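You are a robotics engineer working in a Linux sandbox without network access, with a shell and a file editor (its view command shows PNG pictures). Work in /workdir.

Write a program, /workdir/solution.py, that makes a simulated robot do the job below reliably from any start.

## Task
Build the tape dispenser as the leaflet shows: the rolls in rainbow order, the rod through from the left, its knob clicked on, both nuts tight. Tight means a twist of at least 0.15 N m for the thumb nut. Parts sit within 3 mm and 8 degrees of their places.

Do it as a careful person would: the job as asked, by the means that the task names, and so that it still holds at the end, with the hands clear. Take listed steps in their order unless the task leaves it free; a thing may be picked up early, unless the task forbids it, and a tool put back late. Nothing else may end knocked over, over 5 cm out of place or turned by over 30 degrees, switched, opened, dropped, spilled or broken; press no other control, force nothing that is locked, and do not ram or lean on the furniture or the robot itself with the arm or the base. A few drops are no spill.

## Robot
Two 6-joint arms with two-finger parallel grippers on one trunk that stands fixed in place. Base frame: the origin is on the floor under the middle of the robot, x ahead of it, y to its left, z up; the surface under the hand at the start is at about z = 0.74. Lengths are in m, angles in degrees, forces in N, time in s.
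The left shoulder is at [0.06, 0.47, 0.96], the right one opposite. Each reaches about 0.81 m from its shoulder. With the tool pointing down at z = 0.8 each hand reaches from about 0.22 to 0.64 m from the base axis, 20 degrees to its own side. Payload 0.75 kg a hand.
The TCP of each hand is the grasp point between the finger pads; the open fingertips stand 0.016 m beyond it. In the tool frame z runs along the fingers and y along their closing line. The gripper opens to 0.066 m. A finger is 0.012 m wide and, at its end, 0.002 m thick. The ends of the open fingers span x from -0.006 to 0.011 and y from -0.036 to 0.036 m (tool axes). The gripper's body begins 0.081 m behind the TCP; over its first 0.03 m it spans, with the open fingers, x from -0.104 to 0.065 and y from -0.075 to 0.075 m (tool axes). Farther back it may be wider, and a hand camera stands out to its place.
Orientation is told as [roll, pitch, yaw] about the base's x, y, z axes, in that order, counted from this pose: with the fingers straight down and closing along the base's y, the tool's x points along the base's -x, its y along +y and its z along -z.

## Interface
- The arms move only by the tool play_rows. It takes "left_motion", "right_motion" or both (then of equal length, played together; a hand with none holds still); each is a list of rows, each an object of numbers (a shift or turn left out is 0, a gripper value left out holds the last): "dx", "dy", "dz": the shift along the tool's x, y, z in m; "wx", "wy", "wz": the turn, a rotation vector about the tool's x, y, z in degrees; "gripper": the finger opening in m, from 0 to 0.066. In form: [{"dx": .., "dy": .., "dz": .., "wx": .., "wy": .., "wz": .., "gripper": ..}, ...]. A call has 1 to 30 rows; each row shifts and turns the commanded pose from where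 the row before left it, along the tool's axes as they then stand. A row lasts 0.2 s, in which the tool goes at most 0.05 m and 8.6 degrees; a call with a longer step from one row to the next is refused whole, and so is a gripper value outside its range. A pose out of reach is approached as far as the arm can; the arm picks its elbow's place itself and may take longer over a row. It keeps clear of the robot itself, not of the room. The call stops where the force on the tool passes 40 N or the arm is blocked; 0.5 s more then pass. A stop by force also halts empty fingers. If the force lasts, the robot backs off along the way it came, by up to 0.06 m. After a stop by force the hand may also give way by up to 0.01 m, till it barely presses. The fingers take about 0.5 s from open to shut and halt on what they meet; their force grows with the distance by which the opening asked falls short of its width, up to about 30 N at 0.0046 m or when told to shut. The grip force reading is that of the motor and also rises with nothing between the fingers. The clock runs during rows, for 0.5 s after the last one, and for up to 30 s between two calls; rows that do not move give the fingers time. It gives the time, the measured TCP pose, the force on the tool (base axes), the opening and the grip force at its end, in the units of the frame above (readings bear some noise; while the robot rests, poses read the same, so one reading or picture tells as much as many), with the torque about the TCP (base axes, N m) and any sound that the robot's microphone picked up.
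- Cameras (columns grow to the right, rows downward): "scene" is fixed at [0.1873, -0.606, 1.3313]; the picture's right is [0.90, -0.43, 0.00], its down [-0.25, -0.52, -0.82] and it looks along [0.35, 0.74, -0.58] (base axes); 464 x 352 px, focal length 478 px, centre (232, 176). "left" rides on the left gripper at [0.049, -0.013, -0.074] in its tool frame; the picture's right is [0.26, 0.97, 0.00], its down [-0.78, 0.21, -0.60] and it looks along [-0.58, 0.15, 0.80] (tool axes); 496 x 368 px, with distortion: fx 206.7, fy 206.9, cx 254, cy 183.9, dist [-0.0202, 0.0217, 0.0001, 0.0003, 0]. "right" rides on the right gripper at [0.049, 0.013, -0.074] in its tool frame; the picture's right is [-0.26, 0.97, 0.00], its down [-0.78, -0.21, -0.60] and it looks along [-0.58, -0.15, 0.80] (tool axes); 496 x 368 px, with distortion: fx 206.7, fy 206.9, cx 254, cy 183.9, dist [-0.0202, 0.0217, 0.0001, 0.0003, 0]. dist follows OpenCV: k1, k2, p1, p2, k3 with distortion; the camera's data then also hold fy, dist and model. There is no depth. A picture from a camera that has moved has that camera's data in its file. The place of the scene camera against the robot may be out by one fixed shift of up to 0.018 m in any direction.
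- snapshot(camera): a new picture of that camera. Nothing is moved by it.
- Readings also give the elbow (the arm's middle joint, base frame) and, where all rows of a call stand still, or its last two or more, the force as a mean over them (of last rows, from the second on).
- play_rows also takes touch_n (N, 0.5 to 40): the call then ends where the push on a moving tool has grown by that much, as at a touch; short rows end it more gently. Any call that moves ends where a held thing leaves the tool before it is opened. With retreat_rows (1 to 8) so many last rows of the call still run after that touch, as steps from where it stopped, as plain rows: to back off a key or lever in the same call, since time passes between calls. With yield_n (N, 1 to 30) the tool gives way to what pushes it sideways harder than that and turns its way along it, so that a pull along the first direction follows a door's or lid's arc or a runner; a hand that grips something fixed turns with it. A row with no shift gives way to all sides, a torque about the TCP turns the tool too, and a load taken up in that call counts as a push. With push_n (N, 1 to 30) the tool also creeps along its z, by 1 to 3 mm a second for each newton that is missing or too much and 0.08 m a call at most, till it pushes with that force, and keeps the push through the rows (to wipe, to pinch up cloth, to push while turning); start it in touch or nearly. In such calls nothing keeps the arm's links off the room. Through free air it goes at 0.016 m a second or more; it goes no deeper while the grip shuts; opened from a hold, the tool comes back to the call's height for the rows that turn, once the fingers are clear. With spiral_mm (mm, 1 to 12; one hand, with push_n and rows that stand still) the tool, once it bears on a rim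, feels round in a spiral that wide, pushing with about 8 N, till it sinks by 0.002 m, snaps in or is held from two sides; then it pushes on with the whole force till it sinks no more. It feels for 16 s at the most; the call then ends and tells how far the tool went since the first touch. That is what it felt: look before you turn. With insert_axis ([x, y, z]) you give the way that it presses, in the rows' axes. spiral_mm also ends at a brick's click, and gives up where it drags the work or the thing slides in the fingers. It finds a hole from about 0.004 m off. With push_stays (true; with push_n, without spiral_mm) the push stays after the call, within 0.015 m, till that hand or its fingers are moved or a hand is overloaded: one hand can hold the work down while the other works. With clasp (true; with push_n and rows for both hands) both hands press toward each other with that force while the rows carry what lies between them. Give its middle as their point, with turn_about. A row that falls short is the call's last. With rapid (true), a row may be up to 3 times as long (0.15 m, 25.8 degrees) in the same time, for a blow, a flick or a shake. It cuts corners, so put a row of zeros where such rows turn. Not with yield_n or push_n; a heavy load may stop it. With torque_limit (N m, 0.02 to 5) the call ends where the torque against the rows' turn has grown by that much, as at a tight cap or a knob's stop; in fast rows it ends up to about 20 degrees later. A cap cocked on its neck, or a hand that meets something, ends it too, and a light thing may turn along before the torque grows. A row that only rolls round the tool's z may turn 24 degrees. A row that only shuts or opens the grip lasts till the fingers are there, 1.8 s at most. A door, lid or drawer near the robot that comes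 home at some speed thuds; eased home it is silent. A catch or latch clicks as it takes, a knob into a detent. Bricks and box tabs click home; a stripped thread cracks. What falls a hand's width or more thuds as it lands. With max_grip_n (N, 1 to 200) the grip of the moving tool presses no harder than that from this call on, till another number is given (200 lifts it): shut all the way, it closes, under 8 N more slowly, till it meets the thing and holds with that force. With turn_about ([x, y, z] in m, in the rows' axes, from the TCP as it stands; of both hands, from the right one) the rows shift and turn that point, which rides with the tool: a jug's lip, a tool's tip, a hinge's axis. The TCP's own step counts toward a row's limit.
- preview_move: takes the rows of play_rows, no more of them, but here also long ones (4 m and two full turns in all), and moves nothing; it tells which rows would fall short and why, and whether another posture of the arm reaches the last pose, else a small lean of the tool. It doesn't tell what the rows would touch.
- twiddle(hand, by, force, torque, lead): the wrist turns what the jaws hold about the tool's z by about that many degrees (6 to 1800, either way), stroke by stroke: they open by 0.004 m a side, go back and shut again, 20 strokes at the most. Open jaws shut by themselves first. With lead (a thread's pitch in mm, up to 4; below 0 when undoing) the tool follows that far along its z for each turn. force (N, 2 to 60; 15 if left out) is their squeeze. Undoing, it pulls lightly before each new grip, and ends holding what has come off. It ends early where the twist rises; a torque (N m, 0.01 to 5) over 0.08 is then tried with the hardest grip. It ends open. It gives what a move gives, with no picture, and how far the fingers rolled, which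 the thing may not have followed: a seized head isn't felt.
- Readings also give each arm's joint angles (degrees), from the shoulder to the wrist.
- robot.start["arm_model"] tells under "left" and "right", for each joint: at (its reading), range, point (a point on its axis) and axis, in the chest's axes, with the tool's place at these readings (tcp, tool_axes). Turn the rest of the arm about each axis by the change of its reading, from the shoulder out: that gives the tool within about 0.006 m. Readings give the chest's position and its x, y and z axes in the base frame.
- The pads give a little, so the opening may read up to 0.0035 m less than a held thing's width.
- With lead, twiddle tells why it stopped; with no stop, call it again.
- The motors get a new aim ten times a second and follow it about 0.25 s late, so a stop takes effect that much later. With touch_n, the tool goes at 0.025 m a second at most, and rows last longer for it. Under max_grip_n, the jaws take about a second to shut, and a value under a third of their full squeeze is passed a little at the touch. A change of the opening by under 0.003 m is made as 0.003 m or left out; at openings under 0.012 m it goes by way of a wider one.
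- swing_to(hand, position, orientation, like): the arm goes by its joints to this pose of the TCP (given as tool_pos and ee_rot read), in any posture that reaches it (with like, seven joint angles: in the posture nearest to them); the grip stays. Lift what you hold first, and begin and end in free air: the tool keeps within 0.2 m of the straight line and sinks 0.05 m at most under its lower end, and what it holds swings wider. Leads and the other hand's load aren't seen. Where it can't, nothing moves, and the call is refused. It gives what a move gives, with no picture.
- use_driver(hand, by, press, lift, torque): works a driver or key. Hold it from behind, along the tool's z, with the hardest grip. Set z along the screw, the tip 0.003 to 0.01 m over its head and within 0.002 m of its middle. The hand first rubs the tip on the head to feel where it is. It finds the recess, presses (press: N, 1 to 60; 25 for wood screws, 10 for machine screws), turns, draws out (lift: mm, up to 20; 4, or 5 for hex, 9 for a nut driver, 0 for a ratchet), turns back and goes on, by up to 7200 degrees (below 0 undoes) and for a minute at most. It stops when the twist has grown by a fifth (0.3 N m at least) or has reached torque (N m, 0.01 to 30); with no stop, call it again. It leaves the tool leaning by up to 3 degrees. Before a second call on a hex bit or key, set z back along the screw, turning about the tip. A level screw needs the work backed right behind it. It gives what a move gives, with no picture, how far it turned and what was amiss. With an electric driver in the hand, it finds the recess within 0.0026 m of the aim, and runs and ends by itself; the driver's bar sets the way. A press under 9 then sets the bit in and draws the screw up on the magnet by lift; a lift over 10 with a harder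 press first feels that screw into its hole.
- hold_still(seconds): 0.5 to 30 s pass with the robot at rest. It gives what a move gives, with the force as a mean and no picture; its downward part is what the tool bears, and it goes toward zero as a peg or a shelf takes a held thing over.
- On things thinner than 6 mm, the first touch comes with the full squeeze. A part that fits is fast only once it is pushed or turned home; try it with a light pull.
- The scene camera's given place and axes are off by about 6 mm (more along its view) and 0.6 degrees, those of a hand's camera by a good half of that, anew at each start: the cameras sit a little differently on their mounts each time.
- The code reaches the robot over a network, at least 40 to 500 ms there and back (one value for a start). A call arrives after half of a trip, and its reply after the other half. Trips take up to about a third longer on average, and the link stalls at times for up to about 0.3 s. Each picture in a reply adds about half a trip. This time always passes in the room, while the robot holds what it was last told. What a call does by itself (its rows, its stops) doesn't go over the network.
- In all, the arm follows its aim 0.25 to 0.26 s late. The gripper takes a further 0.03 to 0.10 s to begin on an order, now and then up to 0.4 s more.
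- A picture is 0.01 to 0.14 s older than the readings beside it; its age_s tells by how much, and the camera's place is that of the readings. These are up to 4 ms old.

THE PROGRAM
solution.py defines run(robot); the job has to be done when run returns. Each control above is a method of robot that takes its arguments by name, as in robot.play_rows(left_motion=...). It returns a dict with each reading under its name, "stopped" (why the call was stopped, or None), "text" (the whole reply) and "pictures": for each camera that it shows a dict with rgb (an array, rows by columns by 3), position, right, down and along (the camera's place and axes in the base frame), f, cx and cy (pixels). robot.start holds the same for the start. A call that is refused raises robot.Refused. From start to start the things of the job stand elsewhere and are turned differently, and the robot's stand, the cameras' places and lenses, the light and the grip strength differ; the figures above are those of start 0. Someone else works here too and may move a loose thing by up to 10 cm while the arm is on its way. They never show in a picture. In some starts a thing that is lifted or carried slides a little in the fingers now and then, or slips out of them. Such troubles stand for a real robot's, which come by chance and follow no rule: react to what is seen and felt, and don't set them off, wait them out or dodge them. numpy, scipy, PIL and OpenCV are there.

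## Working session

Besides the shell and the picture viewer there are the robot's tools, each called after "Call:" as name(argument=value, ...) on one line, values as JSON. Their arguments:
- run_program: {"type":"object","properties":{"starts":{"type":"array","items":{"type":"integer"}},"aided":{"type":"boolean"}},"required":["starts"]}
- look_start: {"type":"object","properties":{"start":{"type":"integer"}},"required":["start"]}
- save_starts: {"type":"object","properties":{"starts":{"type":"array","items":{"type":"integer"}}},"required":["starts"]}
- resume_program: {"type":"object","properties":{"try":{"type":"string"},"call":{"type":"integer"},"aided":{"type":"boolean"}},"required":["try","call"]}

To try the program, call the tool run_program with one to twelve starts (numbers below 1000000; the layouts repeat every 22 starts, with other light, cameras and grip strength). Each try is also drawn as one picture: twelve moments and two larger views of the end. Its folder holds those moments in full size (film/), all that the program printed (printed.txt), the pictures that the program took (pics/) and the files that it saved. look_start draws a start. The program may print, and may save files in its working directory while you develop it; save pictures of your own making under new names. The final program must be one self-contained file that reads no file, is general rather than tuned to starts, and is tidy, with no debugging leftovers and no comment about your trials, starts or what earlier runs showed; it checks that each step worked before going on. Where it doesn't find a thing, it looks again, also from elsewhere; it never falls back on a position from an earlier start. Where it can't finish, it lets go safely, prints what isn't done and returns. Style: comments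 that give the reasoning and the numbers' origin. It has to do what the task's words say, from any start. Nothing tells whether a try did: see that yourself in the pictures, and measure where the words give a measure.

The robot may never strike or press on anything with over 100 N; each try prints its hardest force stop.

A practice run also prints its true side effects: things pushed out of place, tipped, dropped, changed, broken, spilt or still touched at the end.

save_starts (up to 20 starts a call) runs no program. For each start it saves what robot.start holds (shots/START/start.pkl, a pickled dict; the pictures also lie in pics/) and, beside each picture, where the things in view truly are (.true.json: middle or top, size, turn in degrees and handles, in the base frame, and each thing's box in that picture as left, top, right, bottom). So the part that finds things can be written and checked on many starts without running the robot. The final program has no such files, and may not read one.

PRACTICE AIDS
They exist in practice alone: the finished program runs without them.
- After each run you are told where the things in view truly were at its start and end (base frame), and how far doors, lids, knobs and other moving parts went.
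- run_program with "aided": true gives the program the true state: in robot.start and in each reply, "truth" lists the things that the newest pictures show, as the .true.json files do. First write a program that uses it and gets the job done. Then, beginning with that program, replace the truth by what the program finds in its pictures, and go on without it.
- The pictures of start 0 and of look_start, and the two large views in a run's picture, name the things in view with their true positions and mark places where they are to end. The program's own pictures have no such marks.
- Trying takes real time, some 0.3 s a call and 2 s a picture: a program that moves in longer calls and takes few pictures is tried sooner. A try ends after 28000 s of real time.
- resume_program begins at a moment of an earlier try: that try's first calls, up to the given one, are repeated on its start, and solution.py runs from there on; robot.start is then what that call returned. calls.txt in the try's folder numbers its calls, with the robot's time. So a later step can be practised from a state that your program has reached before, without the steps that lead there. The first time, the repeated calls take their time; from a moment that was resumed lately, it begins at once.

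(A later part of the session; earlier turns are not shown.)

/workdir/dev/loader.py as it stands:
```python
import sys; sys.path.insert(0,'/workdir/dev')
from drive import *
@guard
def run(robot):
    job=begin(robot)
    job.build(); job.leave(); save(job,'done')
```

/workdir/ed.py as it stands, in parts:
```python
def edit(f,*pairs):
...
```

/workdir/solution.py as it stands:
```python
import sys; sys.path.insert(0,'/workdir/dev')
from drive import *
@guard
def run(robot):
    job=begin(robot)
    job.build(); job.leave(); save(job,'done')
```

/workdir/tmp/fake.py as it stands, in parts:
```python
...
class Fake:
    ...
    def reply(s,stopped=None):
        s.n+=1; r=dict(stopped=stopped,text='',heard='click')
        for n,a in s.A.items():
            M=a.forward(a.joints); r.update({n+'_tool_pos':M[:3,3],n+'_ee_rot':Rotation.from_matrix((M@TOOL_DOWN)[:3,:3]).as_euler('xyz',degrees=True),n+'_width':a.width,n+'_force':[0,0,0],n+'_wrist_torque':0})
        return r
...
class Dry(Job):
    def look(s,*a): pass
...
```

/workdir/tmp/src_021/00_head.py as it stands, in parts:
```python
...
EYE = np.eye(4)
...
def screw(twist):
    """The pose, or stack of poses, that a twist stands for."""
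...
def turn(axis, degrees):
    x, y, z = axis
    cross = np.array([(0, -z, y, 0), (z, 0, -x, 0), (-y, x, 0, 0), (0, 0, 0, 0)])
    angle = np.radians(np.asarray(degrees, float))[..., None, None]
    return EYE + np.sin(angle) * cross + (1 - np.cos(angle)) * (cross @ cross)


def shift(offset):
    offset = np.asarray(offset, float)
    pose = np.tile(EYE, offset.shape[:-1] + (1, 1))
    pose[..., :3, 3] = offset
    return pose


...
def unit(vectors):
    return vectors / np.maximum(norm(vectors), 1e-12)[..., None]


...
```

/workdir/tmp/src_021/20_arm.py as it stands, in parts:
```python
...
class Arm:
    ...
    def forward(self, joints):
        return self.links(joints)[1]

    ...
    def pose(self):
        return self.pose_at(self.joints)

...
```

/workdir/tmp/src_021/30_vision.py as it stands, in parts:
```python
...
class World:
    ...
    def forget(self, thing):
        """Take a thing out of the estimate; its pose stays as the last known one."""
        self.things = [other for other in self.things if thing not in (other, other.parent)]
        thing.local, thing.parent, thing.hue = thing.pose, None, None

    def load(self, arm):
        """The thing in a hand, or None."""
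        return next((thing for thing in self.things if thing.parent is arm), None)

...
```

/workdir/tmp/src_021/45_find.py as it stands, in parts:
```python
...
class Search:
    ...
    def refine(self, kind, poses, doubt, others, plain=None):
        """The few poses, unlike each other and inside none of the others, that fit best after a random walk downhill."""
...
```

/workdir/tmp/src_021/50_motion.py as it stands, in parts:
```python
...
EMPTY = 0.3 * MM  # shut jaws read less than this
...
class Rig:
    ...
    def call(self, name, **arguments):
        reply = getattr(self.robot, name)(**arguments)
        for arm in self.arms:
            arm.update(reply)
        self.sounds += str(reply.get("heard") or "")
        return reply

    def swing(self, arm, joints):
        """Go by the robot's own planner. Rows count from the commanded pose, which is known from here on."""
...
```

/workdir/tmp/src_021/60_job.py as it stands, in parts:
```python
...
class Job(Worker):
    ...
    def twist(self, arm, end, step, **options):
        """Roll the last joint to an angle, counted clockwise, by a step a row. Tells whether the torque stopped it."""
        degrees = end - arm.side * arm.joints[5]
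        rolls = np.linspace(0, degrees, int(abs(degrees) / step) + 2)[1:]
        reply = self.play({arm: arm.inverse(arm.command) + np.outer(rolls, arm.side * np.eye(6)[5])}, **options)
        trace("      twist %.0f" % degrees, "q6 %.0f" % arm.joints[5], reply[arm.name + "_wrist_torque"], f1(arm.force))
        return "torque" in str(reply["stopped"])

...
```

```bash
cd /workdir && sed -n 95,359p src/30_vision.py
```

```text
    @cached_property
    def edge_distance(self):
        """For each edge direction, every pixel's distance (in quarter pixels) to such an edge; 255 if hidden."""
        smooth = cv2.GaussianBlur(self.features, (0, 0), 0.6)
        dx, dy = (cv2.Scharr(smooth, cv2.CV_32F, *order) / 32 for order in ((1, 0), (0, 1)))
        along, across = dot(dx, dx) - dot(dy, dy), 2 * dot(dx, dy)
        strength, angle = np.hypot(along, across) ** 0.5, np.arctan2(across, along) / 2
        edges = cv2.Canny(*((100 * strength * part(angle)).astype(np.int16) for part in (np.cos, np.sin)),
                          60, 110, L2gradient=True) > 0
        maps = []
        for k in range(EDGE_BINS):
            like = edges & ~self.hidden & (np.cos(2 * (angle - k * np.pi / EDGE_BINS)) > 0.72)
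            distance = cv2.distanceTransform((~like).astype(np.uint8), cv2.DIST_L2, 3)
            maps.append(np.where(self.hidden, 255, np.minimum(distance, 63) * 4).astype(np.uint8))
        return np.array(maps)


def sample(image, pixels):
    """Values of an image at a two-dimensional array of pixels."""
    return cv2.remap(image, pixels.astype(np.float32), None, cv2.INTER_LINEAR, borderMode=cv2.BORDER_REPLICATE)


def edges_across(features, pixels, normals, dark, reach):
    """Offsets (in pixels, along each normal) and strengths of the three clearest edges within reach."""
    steps = np.arange(-reach - 1.5, reach + 1.6, 0.5)
    line = pixels[:, None] + steps[:, None] * normals[:, None]
    sideways = (normals[:, ::-1] * (1, -1))[:, None]
    profile = sum(sample(features, line + k * sideways) for k in (-1.2, 0, 1.2)) / 3
    slope = (profile[:, 3:] - profile[:, :-3]) / 1.5
    strength = np.where(dark[:, None] & (slope[..., 0] < 0), 0, norm(slope))
    before, here, after = strength[:, :-2], strength[:, 1:-1], strength[:, 2:]
    peak = np.where((here > before) & (here >= after) & (here > 0.6), here, 0)
    offset = steps[2:-3] + 0.25 + 0.25 * (before - after) / np.minimum(before - 2 * here + after, -1e-6)
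    best = np.argsort(-peak, 1)[:, :3]
    peak, offset = np.take_along_axis(peak, best, 1), np.take_along_axis(offset, best, 1)
    return np.where(peak > 0.2 * peak[:, :1], offset, 99.0), peak


class Thing:
    """A rigid thing. Its pose is kept relative to what carries it: a thing, an arm, or the room."""

    def __init__(self, kind, first_column):
        self.kind = self.name = kind
        self.shape = SHAPES[kind]
        self.local, self.parent = EYE, None
        self.hue = self.number = None  # a roll's colour, and its place in the rainbow
        self.fast = False  # whether it is fitted so that it cannot leave its seat
        self.mishaps = 0
        self.columns = slice(first_column, first_column + 6)

    def pose_in(self, picture=None):
        if isinstance(self.parent, Arm):
            return self.parent.pose_at(picture.joints[self.parent] if picture else self.parent.joints) @ self.local
        return self.parent.pose_in(picture) @ self.local if self.parent else self.local

    pose = property(pose_in)


class World:
    """The arms' errors and the poses of all things, as one Gaussian estimate that pictures refine."""

    def __init__(self, start):
        self.arms = [Arm(name, start) for name in ("left", "right")]
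        self.kit = [Thing(kind, 36 + 6 * k) for k, kind in enumerate(KIT)]
        self.things = []  # those whose place is known
        self.random = np.random.default_rng(0)
        self.mat = {}  # its colour in each camera
        self.clutter = None
        # 18 numbers for each arm, as large as the robot's description says: joint offsets, camera mount, footing.
        arm = np.r_[np.array([0.6, 0.6, 0.6, 2, 2, 3]) * DEG, spread(3, 0.35), spread(4, 0.3)]
        self.covariance = np.diag(np.r_[arm, arm, np.ones(6 * len(KIT))] ** 2)

    def save(self):
        return ([(arm.offsets, arm.mount, arm.root) for arm in self.arms], self.covariance.copy(),
                [(thing.local, thing.parent) for thing in self.kit], self.things)

    def restore(self, saved, pictures=()):
        errors, covariance, places, self.things = saved
        self.covariance = covariance.copy()
        for arm, each in zip(self.arms, errors):
            arm.offsets, arm.mount, arm.root = each
        for thing, each in zip(self.kit, places):
            thing.local, thing.parent = each
        for picture in pictures:
            picture.aim(EYE)

    def set(self, thing, pose, doubt, parent=None):
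        """Put a thing into the estimate, with what rides on it, and forget where it was."""
        self.things = [each for each in self.kit if each in self.things or thing in (each, each.parent)]
        thing.local, thing.parent = (inv(parent.pose) @ pose if parent else pose), parent
        self.covariance[thing.columns] = self.covariance[:, thing.columns] = 0
        self.loosen(thing, doubt)

    def loosen(self, thing, doubt):
        """Allow for a thing having moved; the doubt's columns are the twists that are to be expected."""
        self.covariance[thing.columns, thing.columns] += doubt @ doubt.T

    def forget(self, thing):
        """Take a thing out of the estimate; its pose stays as the last known one."""
        self.things = [other for other in self.things if thing not in (other, other.parent)]
        thing.local, thing.parent, thing.hue = thing.pose, None, None

    def load(self, arm):
        """The thing in a hand, or None."""
        return next((thing for thing in self.things if thing.parent is arm), None)

    def all(self, *kinds):
        return [thing for thing in self.things if thing.kind in kinds]

    def step(self, change, pictures):
        """Apply a small change of all numbers; each picture's own jitter follows the lasting ones."""
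        for arm, part in zip(self.arms, change[:36].reshape(2, 3, 6)):
            arm.offsets = arm.offsets + part[0] / DEG
            arm.mount = arm.mount @ screw(part[1])
            arm.root = arm.root @ shift(arm.shoulder) @ screw(part[2]) @ shift(-arm.shoulder)
        for thing in self.things:
            thing.local = thing.local @ screw(change[thing.columns])
        for picture, part in zip(pictures, change[len(self.covariance):].reshape(-1, 6)):
            picture.aim(picture.jitter @ screw(part))

    def tool_rates(self, arm, joints, size):
        """How a hand moves in the room with each number of the estimate."""
        rates, first = np.zeros((6, size)), 18 * self.arms.index(arm)
        moved = arm.pose_at(joints + 0.01 * np.eye(6)) @ inv(arm.pose_at(joints))
        rates[:, first:first + 6] = np.c_[moved[:, :3, 3], moved[:, (2, 0, 1), (1, 2, 0)]].T / (0.01 * DEG)
        rates[:, first + 12:first + 18] = adjoint(arm.root @ shift(arm.shoulder))
        return rates

    def camera_rates(self, picture, size):
        rates, first = self.tool_rates(picture.arm, picture.joints[picture.arm], size), 18 * self.arms.index(picture.arm) + 6
        rates[:, first:first + 6] = adjoint(picture.pose)
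        return rates

    def thing_rates(self, thing, picture, size):
        if thing is None:
            return np.zeros((6, size))
        if isinstance(thing, Arm):
            return self.tool_rates(thing, picture.joints[thing], size)
        rates = self.thing_rates(thing.parent, picture, size)
        rates[:, thing.columns] = adjoint(thing.pose_in(picture))
        return rates

    def tie(self, pictures):
        """Find the arms' and cameras' errors roughly, from any spots that two pictures share.

        The two sight lines to one spot have to meet. This needs no knowledge of the things, and
        brings all pictures close enough together for edges to be matched.
        """
        sift, spots = cv2.SIFT_create(500, contrastThreshold=0.02), []
        for picture in pictures:
            clear = ~picture.cover(picture.robot_solids(), 8)
            keys, looks = sift.detectAndCompute(cv2.cvtColor(picture.rgb, cv2.COLOR_RGB2GRAY), clear.astype(np.uint8))
            spots.append((picture.rays([key.pt for key in keys]), np.sqrt(looks)) if len(keys) > 5 else None)
        which, rays = [], []
        for i, j in itertools.combinations([k for k, found in enumerate(spots) if found], 2):
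            for best, second in cv2.BFMatcher().knnMatch(spots[i][1], spots[j][1], 2):
                if best.distance < 0.72 * second.distance:
                    which.append((i, j))
                    rays.append((spots[i][0][best.queryIdx], spots[j][0][best.trainIdx]))
        which, rays = np.array(which), np.array(rays)
        size = len(self.covariance)
        prior, total = inv(self.covariance), np.zeros(size)
        for tolerance in np.geomspace(0.06, 0.003, 14):  # radians; 0.005 is a pixel
            poses = np.array([picture.pose for picture in pictures])[which]
            eyes, sights = poses[..., :3, 3], dot(poses[..., :3, :3], rays[:, :, None])
            normal, apart = np.cross(sights[:, 0], sights[:, 1]), eyes[:, 1] - eyes[:, 0]
            depths = dot(np.cross(apart[:, None], sights[:, ::-1]), normal[:, None]) / (dot(normal, normal)[:, None] + 1e-12)
            spot = (eyes + depths[..., None] * sights).mean(1)
            across = unit(normal) / np.maximum(norm(depths), 0.05)[:, None]
            miss = dot(apart, across)
            weight = ((depths.min(1) > 0.06) & (depths.max(1) < 2) & (spot[:, 2] > TABLE - 0.01 - 2 * tolerance)
                      & (norm(normal) > 0.1)) / (1 + (miss / tolerance) ** 2) ** 2 / max(tolerance, 0.008) ** 2
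            rates = np.array([self.camera_rates(picture, size) for picture in pictures])
            lever = np.c_[across, np.cross(spot, across)]
            slope = np.einsum("ni,nij->nj", lever, rates[which[:, 1]] - rates[which[:, 0]])
            change = -np.linalg.solve(prior + (slope.T * weight) @ slope, prior @ total + slope.T @ (weight * miss))
            total += change
            self.step(np.r_[change, np.zeros(6 * len(pictures))], pictures)

    def visible(self, picture, things):
        """For each thing: the rows of its edge samples that the picture should show, with places and tangents."""
        eye, found = picture.pose[:3, 3], []
        for thing in things:
            pose = thing.pose_in(picture)
            places, tangents, seen = thing.shape.facing((inv(pose) @ picture.pose)[:3, 3])
            places, tangents = carry(pose, places), tangents @ pose[:3, :3].T
            pixels = picture.project(places)
            seen &= picture.inside(pixels) & ~picture.glare[picture.index(pixels)]
            seen &= np.abs(dot(tangents, unit(places - eye))) < 0.95
            found.append((np.flatnonzero(seen), places[seen], tangents[seen]))
        hidden = self.screened(picture, np.vstack([each[1] for each in found]))
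        parts = np.split(~hidden, np.cumsum([len(each[0]) for each in found])[:-1])
        return [tuple(column[keep] for column in each) for each, keep in zip(found, parts)]

    def screened(self, picture, places):
        """Which of some points lie behind a known thing or the robot."""
        eye = picture.pose[:3, 3]
        sights, hidden = unit(places - eye), np.zeros(len(places), bool)
        # Things are shrunk so that they do not hide their own edges; the robot's rough outline is grown.
        solids = [(thing.shape, thing.pose_in(picture), -0.8 * MM) for thing in self.things]
        for shape, pose, grow in solids + [(*solid, 1.0 * MM) for solid in picture.robot_solids()]:
            back = inv(pose)
            for hull in shape.hulls:
                towards = pose[:3, :3] @ hull.centre + pose[:3, 3] - eye
                near = np.flatnonzero(~hidden & (towards @ towards - (sights @ towards) ** 2 < hull.radius ** 2))
                if len(near):
                    hidden[near] = hull.blocks((back @ picture.pose)[:3, 3], carry(back, places[near]), grow)
        return hidden

    def match(self, picture, things, reach):
        """For each thing in view: its edge samples (own axes), their pixels and normals, and edges near them."""
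        out = []
        for thing, (rows, places, tangents) in zip(things, self.visible(picture, things)):
            if len(rows) >= 4:
                pixels = picture.project(places)
                along = unit(picture.project(places + 0.1 * MM * tangents) - pixels)
                normals = along[:, ::-1] * (-1, 1)
                offsets, strengths = edges_across(picture.features, pixels, normals, thing.shape.edges[rows, 13] > 0, reach)
                out.append((thing, carry(inv(thing.pose_in(picture)), places), pixels, normals, offsets, strengths))
        return out

    def adjust(self, pictures, things, reach=5.0):
        """Pull the estimate onto the things' edges in the pictures, which lie within reach (pixels).

        Returns for each thing the share of its visible edge samples that found an edge, and their number.
        """
        lasting = len(self.covariance)
        size = lasting + 6 * len(pictures)
        # Readings are steady to 0.1 mm, and the arm gives a little as friction loads it.
        prior = block_diag(inv(self.covariance), np.diag(np.tile(spread(0.15, 0.05), len(pictures)) ** -2.0))
        total, support = np.zeros(size), {}
        for picture in pictures:
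            picture.aim(EYE)
        for window, tolerances in ((reach, np.geomspace(reach * 0.7, 1.2, 4)), (2.5, (1.2, 0.9, 0.8))):
            matches = []
            for k, picture in enumerate(pictures):
                camera = self.camera_rates(picture, size)
                camera[:, lasting + 6 * k:lasting + 6 * k + 6] = adjoint(picture.pose)
                matches += [(picture, self.thing_rates(found[0], picture, size) - camera, *found)
                            for found in self.match(picture, things, window)]
            for tolerance in tolerances:
                information, pull = prior.copy(), prior @ total
                support = {thing: np.zeros(2) for thing in things}
                for picture, rates, thing, local, pixels, normals, offsets, strengths in matches:
                    places = carry(thing.pose_in(picture), local)
                    moved = dot(picture.project(places + 0.01 * MM * np.eye(4, 3)[:, None]) - pixels, normals)
                    gradient = (moved[:3] - moved[3]).T / (0.01 * MM)
                    misses = moved[3][:, None] - offsets
                    weights = strengths / (strengths + 1.5) / (1 + (misses / tolerance) ** 2) ** 2
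                    miss = np.take_along_axis(misses, weights.argmax(1)[:, None], 1)[:, 0]
                    # Neighbouring samples err alike, so each counts as if it were off by 1.3 pixels.
                    weight = weights.max(1) / max(1.3, tolerance) ** 2
                    lever = np.c_[gradient, np.cross(places, gradient)]
                    used = np.flatnonzero(rates.any(0))
                    slope = lever @ rates[:, used]
                    information[np.ix_(used, used)] += (slope.T * weight) @ slope
                    pull[used] += slope.T @ (weight * miss)
                    support[thing] += (np.abs(miss) < np.maximum(1, 0.6 * MM * norm(gradient))).sum(), len(miss)
                change = -np.linalg.solve(information, pull)
                total += change
                self.step(change, pictures)
        covariance = inv(information)[:lasting, :lasting]
        self.covariance = (covariance + covariance.T) / 2
        return {thing: (hits / max(count, 1), int(count)) for thing, (hits, count) in support.items()}
```

```bash
cd /workdir && grep -n "def play_of" -A22 src/*.py | cut -d- -f3- ; grep -n "^ANYHOW\|^RIDING\|^ON_TABLE" src/*; cat tb; cat tmp/tb.py 2>/dev/null | head -60
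```

```text
src/15_kinds.py:36:def play_of(thing):
    if isinstance(thing.parent, Arm):
        return adjoint(inv(thing.local) @ TIPS) @ IN_HAND * (2 if thing.kind == "roll" else 1)  # a roll gives
    return ON_TABLE if thing.kind in CARRIERS else ANYHOW / 2


# Where each kind of part can sit on the base or a rack.
SEATS = {("divider", "base"): mm(SLOTS[1:-1], AXIS_Y, AXIS_Z), ("divider", "plate rack"): mm(RACK_SLOTS[1:-1], 0, AXIS_Z),
         ("end plate", "base"): mm(SLOTS[::6], AXIS_Y, AXIS_Z), ("end plate", "plate rack"): mm(RACK_SLOTS[::6], 0, AXIS_Z),
         ("roll", "base"): mm(POCKETS, AXIS_Y, ROLL_Z), ("roll", "roll rack"): mm(RACK_POCKETS, 0, 28.8),
         ("rod", "base"): mm([-4], AXIS_Y, AXIS_Z), ("rod", "rest"): mm(0, 24.5, 22) @ FLIPS,
         ("knob", "base"): mm([95], AXIS_Y, AXIS_Z), ("knob", "roll rack"): FLIPS @ mm(102, 0, 21),
         ("bar", "base"): mm([0], STUD_Y, 34), ("bar", "rest"): mm([0], -22, 22),
         ("nut", "base"): mm(STUDS, STUD_Y, 47.5)}
# How a part may stand in a seat, the likeliest first: a plate leans in its slot or has not gone down, the rod is short of home.
FOOT = mm(z=PLATE_FOOT)
IN_SEAT = dict.fromkeys(PLATES, combine(mm(z=(0, 5, 11)), FOOT @ turn(Y, (0, 3.5, -3.5)) @ inv(FOOT)))
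IN_SEAT["rod"] = mm((0, -4, -8))
ROD_TIP = 101.0  # from the rod's middle
RUN_UP = {"rod": -200.0, "knob": 32.0}  # so far (mm) from its seat, either is 20 mm short of meeting anything


class Seat:
src/15_kinds.py:29:ON_TABLE = np.diag(spread((4, 4, 0.02), (0.01, 0.01, 3)))
src/15_kinds.py:30:ANYHOW = np.diag(spread(3, 6))
src/15_kinds.py:31:RIDING = np.diag(spread(0.6, 1))
#!/bin/bash
export OMP_NUM_THREADS=1 OPENBLAS_NUM_THREADS=1
python tmp/tb.py $1 $2 0 & python tmp/tb.py $1 $2 1; wait; python tmp/tb2.py $3
"""tracker benchmark on the looks of a run: tb.py RUN step part"""
import sys; sys.path.insert(0,'/workdir/dev')
import lib
from lib import *
import collections
SH=[]; lib.trace_track=lambda S,t,p,s,c:SH.append((s,c))
run,step,part=sys.argv[1],int(sys.argv[2]),int(sys.argv[3])
F=sorted(glob.glob(f'/workdir/runs/{run}_*/looks/look*.pkl'))[3::step]+sorted(glob.glob(f'/workdir/runs/{run}_*/looks/low*.pkl'))
out=[]
for i,f in enumerate(F):
    if i%2!=part: continue
    r=f.split('/')[3]; n=int(f[-8:-4]); W,P,T=pickle.load(open(f,'rb'))
    for p in P: p.rgb=cv2.imread(f'/workdir/runs/{r}/looks/{p.i}.png')[:,:,::-1].copy()
    saved=W.save(); R=np.random.default_rng(i)
    for t in T:
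        if os.environ.get("H") and not(t.parent in W.arms or t.kind in("nut","knob")): continue
        for size in (0,1,2.5):
            W.restore(saved,P); pose=t.pose; t.local=t.local@screw(play_of(t)@R.normal(size=6)*size*(0.6 if t.kind in CARRIERS else 1)); d0=apart(t.kind,t.pose[None],pose)[0]/MM
            c=time.process_time(); SH.clear(); ok=Search(W,P).track(t); 
            out.append((r,n,'low' in f,t.kind,'held' if t.parent in W.arms else '',size,ok,norm(t.pose[:3,3]-pose[:3,3])/MM,skew(t.kind,pose,t.pose),(time.process_time()-c,list(SH),len(P),d0)))
pickle.dump(out,open(f'/workdir/tmp/tb{part}.pkl','wb'))
```

```bash
cd /workdir && grep -n "IN_HAND =" src/* && cat ed.py && python - <<'E'
from ed import edit
edit('50','''        self.sounds += str(reply.get("heard") or "")
        return reply
''','''        self.sounds += str(reply.get("heard") or "")
        if cut_short(reply):  # the robot then takes the place of both hands for their command, even of one that stood still
            for arm in self.arms:
                arm.command, arm.in_step = arm.forward(arm.joints + arm.lag(arm.joints)[0]), False
        return reply
''','''            arm.command, arm.in_step = command, not reply["stopped"]
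''','''            if not cut_short(reply):
                arm.command, arm.in_step = command, True
''',('''            short = "out of reach" in reply["text"]''','''                self.world.forget(thing)'''),'''            if cut_short(reply):
                break
        for arm in self.arms:
            thing = self.world.load(arm)
            if thing and (arm.width < EMPTY or f"({arm.name} hand): the held thing left" in reply["text"]):
''','''        if short and not free:''','''        if "out of reach" in reply["text"] and not free:''',
'''class Rig:''','''def cut_short(reply):
    return bool(reply["stopped"]) or "out of reach" in reply["text"]


class Rig:''')
edit('55','''                if not arm.in_step:
''','''                if not arm.in_step or np.abs(path[-1] - arm.joints).max() > 1:
''','''            # The pictures may be out by as much as the play, too, so later tries spread round the aim.
            aim = shift(np.cross(ahead, np.cross(self.world.random.normal(size=3) * limits[:3], ahead)) * min(attempt / 3, 1.5))
''','''            # The pictures may be out by as much as the play, too, so later tries spiral outward by the golden angle.
            aside = turn(ahead, 137.5)[:3, :3] @ aside
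            aim = shift(aside * 1.3 * limits[:3].min() * np.sqrt(attempt))
''','''        ahead, aim, origin = unit(way), EYE, seat.pose[:3, 3]
''','''        ahead, aim, origin = unit(way), EYE, seat.pose[:3, 3]
        aside = unit(np.cross(ahead, self.world.random.normal(size=3)))
''')
edit('45','''        steps = self.world.random.normal(size=(1500, 6)) @ doubt.T * np.linspace(1, 4, 1500)[:, None]
        poses = self.refine(thing.kind, pose @ screw(steps), doubt, others, plain)
''','''        leeway = doubt * (1, 0, 1, 0, 1, 0) if isinstance(thing.parent, Arm) else doubt  # a held thing can only slide along the pads
        steps = self.world.random.normal(size=(1500, 6)) @ leeway.T * np.linspace(1, 4, 1500)[:, None]
        poses = self.refine(thing.kind, pose @ screw(steps), leeway, others, plain)
''')
edit('20','''        self.force = np.array(reply[self.name + "_force"])
''','''        self.force, self.torque = np.array(reply[self.name + "_force"]), np.array(reply[self.name + "_wrist_torque"])
''')
edit('60','''                nut.fast = self.twist(arm, min(arm.side * arm.joints[5] + 45, HIGHEST[5]), 1.5, torque_limit=0.35)
''','''                # Weak jaws may slide before the limit is reached; up to 0.17 N m of their reading is the wrist's friction.
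                nut.fast = (self.twist(arm, min(arm.side * arm.joints[5] + 35, HIGHEST[5]), 1.5, torque_limit=0.35)
                            or arm.torque[2] > 0.33)
''')
E
sed -n 1,75p src/50_motion.py; grep -n "def turn" -A12 src/00_head.py
```

```text
src/15_kinds.py:32:IN_HAND = np.diag(spread((1.5, 0.7, 1.5), (2, 3, 1)))  # about the fingertips, in the tool's axes
def edit(f,*pairs):
    import glob
    f=glob.glob(f'/workdir/src/{f}*')[0] if '/' not in f else f
    s=open(f).read()
    for a,b in zip(pairs[::2],pairs[1::2]):
        if isinstance(a,tuple):
            i=s.index(a[0]); j=s.index(a[1],i+1) if a[1] else len(s); s=s[:i]+b+s[j:]
        else:
            assert a in s,'missing: '+a
            s=s.replace(a,b)
    open(f,'w').write(s)
# ---------------------------------------------------------------------------- motion

# A joint that is made to move at all stops about this far from where it should.
SCATTER = np.array([0.06, 0.18, 0.16, 0.11, 0.13, 0.15])
BLOCKED = 18.0  # N upward; friction alone reads half of this
EMPTY = 0.3 * MM  # shut jaws read less than this
STIFFNESS = np.array([2.2, 3.0, 3.5, 1.7, 1.7, 0.5])  # N m for each degree that a command leads its joint
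LONGEST_ROW = spread(48, 8.4)[[0, 3]]
ROW_GRAIN = spread(0.1, 0.01)  # the robot rounds each row to this


def cut_short(reply):
    return bool(reply["stopped"]) or "out of reach" in reply["text"]


class Rig:
    """Moves the arms to where they are really meant to be, in spite of their friction and sag."""

    def __init__(self, robot):
        self.robot = robot
        self.world = World(robot.start)
        self.arms = self.world.arms
        self.sounds = ""

    def call(self, name, **arguments):
        reply = getattr(self.robot, name)(**arguments)
        for arm in self.arms:
            arm.update(reply)
        self.sounds += str(reply.get("heard") or "")
        if cut_short(reply):  # the robot then takes the place of both hands for their command, even of one that stood still
            for arm in self.arms:
                arm.command, arm.in_step = arm.forward(arm.joints + arm.lag(arm.joints)[0]), False
        return reply

    def swing(self, arm, joints):
        """Go by the robot's own planner. Rows count from the commanded pose, which is known from here on."""
        command = arm.forward(joints + arm.lag(joints)[0])
        turned = Rotation.from_matrix((command @ TOOL_DOWN)[:3, :3]).as_euler("xyz", degrees=True)
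        with suppress(self.robot.Refused):
            reply = self.call("swing_to", hand=arm.name, position=command[:3, 3].tolist(), orientation=turned.tolist(),
                              like=np.insert(joints, 2, 0).tolist())
            if not cut_short(reply):
                arm.command, arm.in_step = command, True

    def snapshot(self, arm):
        picture = Picture(self.robot.snapshot(camera=arm.name)["pictures"][arm.name], arm, self.arms)
        trace_picture(self, picture)
        return picture

    def play(self, commands, width=None, free=False, **options):
        """Send joint commands, one a row, to one arm or both. Only a move through free air may fall short."""
        count = max(len(joints) for joints in commands.values())
        poses = np.stack([np.r_[[arm.command], arm.forward(joints[np.minimum(np.arange(count), len(joints) - 1)])]
                          for arm, joints in commands.items()], 1)
        stops = []
        for here, there in zip(poses, poses[1:]):
            parts = int(max((norm(twist_of(move).reshape(2, 3)) / LONGEST_ROW).max() for move in inv(here) @ there)) + 1
            stops.extend(zip(*(blend(a, b, np.linspace(0, 1, parts + 1)[1:]) for a, b in zip(here, there))))
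        for first in range(0, len(stops), 30):
            motions = {}
            for k, arm in enumerate(commands):
                rows = motions[arm.name + "_motion"] = []
                for stop in stops[first:first + 30]:
                    step = np.rint(twist_of(inv(arm.command) @ stop[k]) / ROW_GRAIN) * ROW_GRAIN
                    rows.append(dict(zip(("dx", "dy", "dz", "wx", "wy", "wz"), (step / spread(1000, 1)).round(4).tolist())))
                    arm.command = arm.command @ screw(step)
                if width is not None:
                    rows[0]["gripper"] = float(width)
            reply = self.call("play_rows", **motions, **options)
            if cut_short(reply):
                break
        for arm in self.arms:
            thing = self.world.load(arm)
            if thing and (arm.width < EMPTY or f"({arm.name} hand): the held thing left" in reply["text"]):
                self.world.forget(thing)
49:def turn(axis, degrees):
50-    x, y, z = axis
51-    cross = np.array([(0, -z, y, 0), (z, 0, -x, 0), (-y, x, 0, 0), (0, 0, 0, 0)])
52-    angle = np.radians(np.asarray(degrees, float))[..., None, None]
53-    return EYE + np.sin(angle) * cross + (1 - np.cos(angle)) * (cross @ cross)
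54-
55-
56-def shift(offset):
57-    offset = np.asarray(offset, float)
58-    pose = np.tile(EYE, offset.shape[:-1] + (1, 1))
59-    pose[..., :3, 3] = offset
60-    return pose
61-
```

```bash
cd /workdir && python - <<'E'
from ed import edit
edit('50',('def cut_short','class Rig:'),'',
('''        if cut_short(reply):  # the robot''','''        return reply'''),'''        if reply["stopped"]:  # this resets the commands of both arms, even of one that stood still
            for arm in self.arms:
                arm.lose_step()
''','''            if not cut_short(reply):
''','''            if not reply["stopped"]:
''',('''            if cut_short(reply):
                break''','''                self.world.forget(thing)'''),'''            short = "out of reach" in reply["text"]
            for arm in commands if short else ():
                arm.lose_step()
            if reply["stopped"] or short:
                break
        if "the held thing left" in reply["text"]:
            self.call("hold_still", seconds=1.5)  # gentle jaws take that long to shut
        for arm in self.arms:
            thing = self.world.load(arm)
            if thing and arm.width < EMPTY:
''','''        if "out of reach" in reply["text"] and not free:''','''        if short and not free:''')
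edit('20','''    def pose_at(self, joints):''','''    def lose_step(self):
        """The robot has put its command to where the arm is, which is known only roughly."""
        self.command, self.in_step = self.forward(self.joints + self.lag(self.joints)[0]), False

    def pose_at(self, joints):''')
edit('55','''        self.look(eyes, seat.carrier, thing)
        return eyes
''','''        if not arm.in_step:
            self.swing(arm, arm.joints)
        self.look(eyes, seat.carrier, thing)
        return eyes
''')
E
grep -n "hold_still\|wrist_torque" tmp/fake.py; cat dry; time ./dry 2>&1 | tail -24
```

```text
15:            M=a.forward(a.joints); r.update({n+'_tool_pos':M[:3,3],n+'_ee_rot':Rotation.from_matrix((M@TOOL_DOWN)[:3,:3]).as_euler('xyz',degrees=True),n+'_width':a.width,n+'_force':[0,0,0],n+'_wrist_torque':0})
#!/bin/bash
export OMP_NUM_THREADS=1 OPENBLAS_NUM_THREADS=1
python tmp/fake.py 0 1 2 3 4 5 6 7 8 9 10 > tmp/o1.txt 2>&1 & python tmp/fake.py 11 12 13 14 15 16 17 18 19 20 21 > tmp/o2.txt 2>&1; wait; cat tmp/o1.txt tmp/o2.txt | sed 's/ The dispenser is built./;/' | cut -c1-150 | tr '\n' ' '
0 507 calls 19s; 1 527 calls 22s; 2 488 calls 21s; 3 486 calls 19s; 4 516 calls 22s; 5 535 calls 23s; 6 514 calls 22s; 7 503 calls 18s; 8 Looking again: a nut is nowhere to be seen Looking again: a nut is nowhere to be seen Looking again: a nut is nowhere to be seen 9 476 calls 16s; 10 504 calls 20s; 11 487 calls 24s; 12 468 calls 21s; 13 456 calls 20s; 14 519 calls 19s; 15 523 calls 22s; 16 483 calls 22s; 17 508 calls 19s; 18 493 calls 19s; 19 538 calls 20s; 20 449 calls 16s; 21 534 calls 22s; 
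real	3m45.048s
user	7m20.912s
sys	0m3.321s
```

```bash
cd /workdir && cp dev/loader.py solution.py && rm -rf tmp/src_023 && cp -r src tmp/src_023 && (nohup sh -c 'for i in $(seq 1 700); do free -m | awk "/Mem/{print \$3}"; sleep 10; done' > tmp/mem.txt 2>&1 &)
```

```text
(no output)
```

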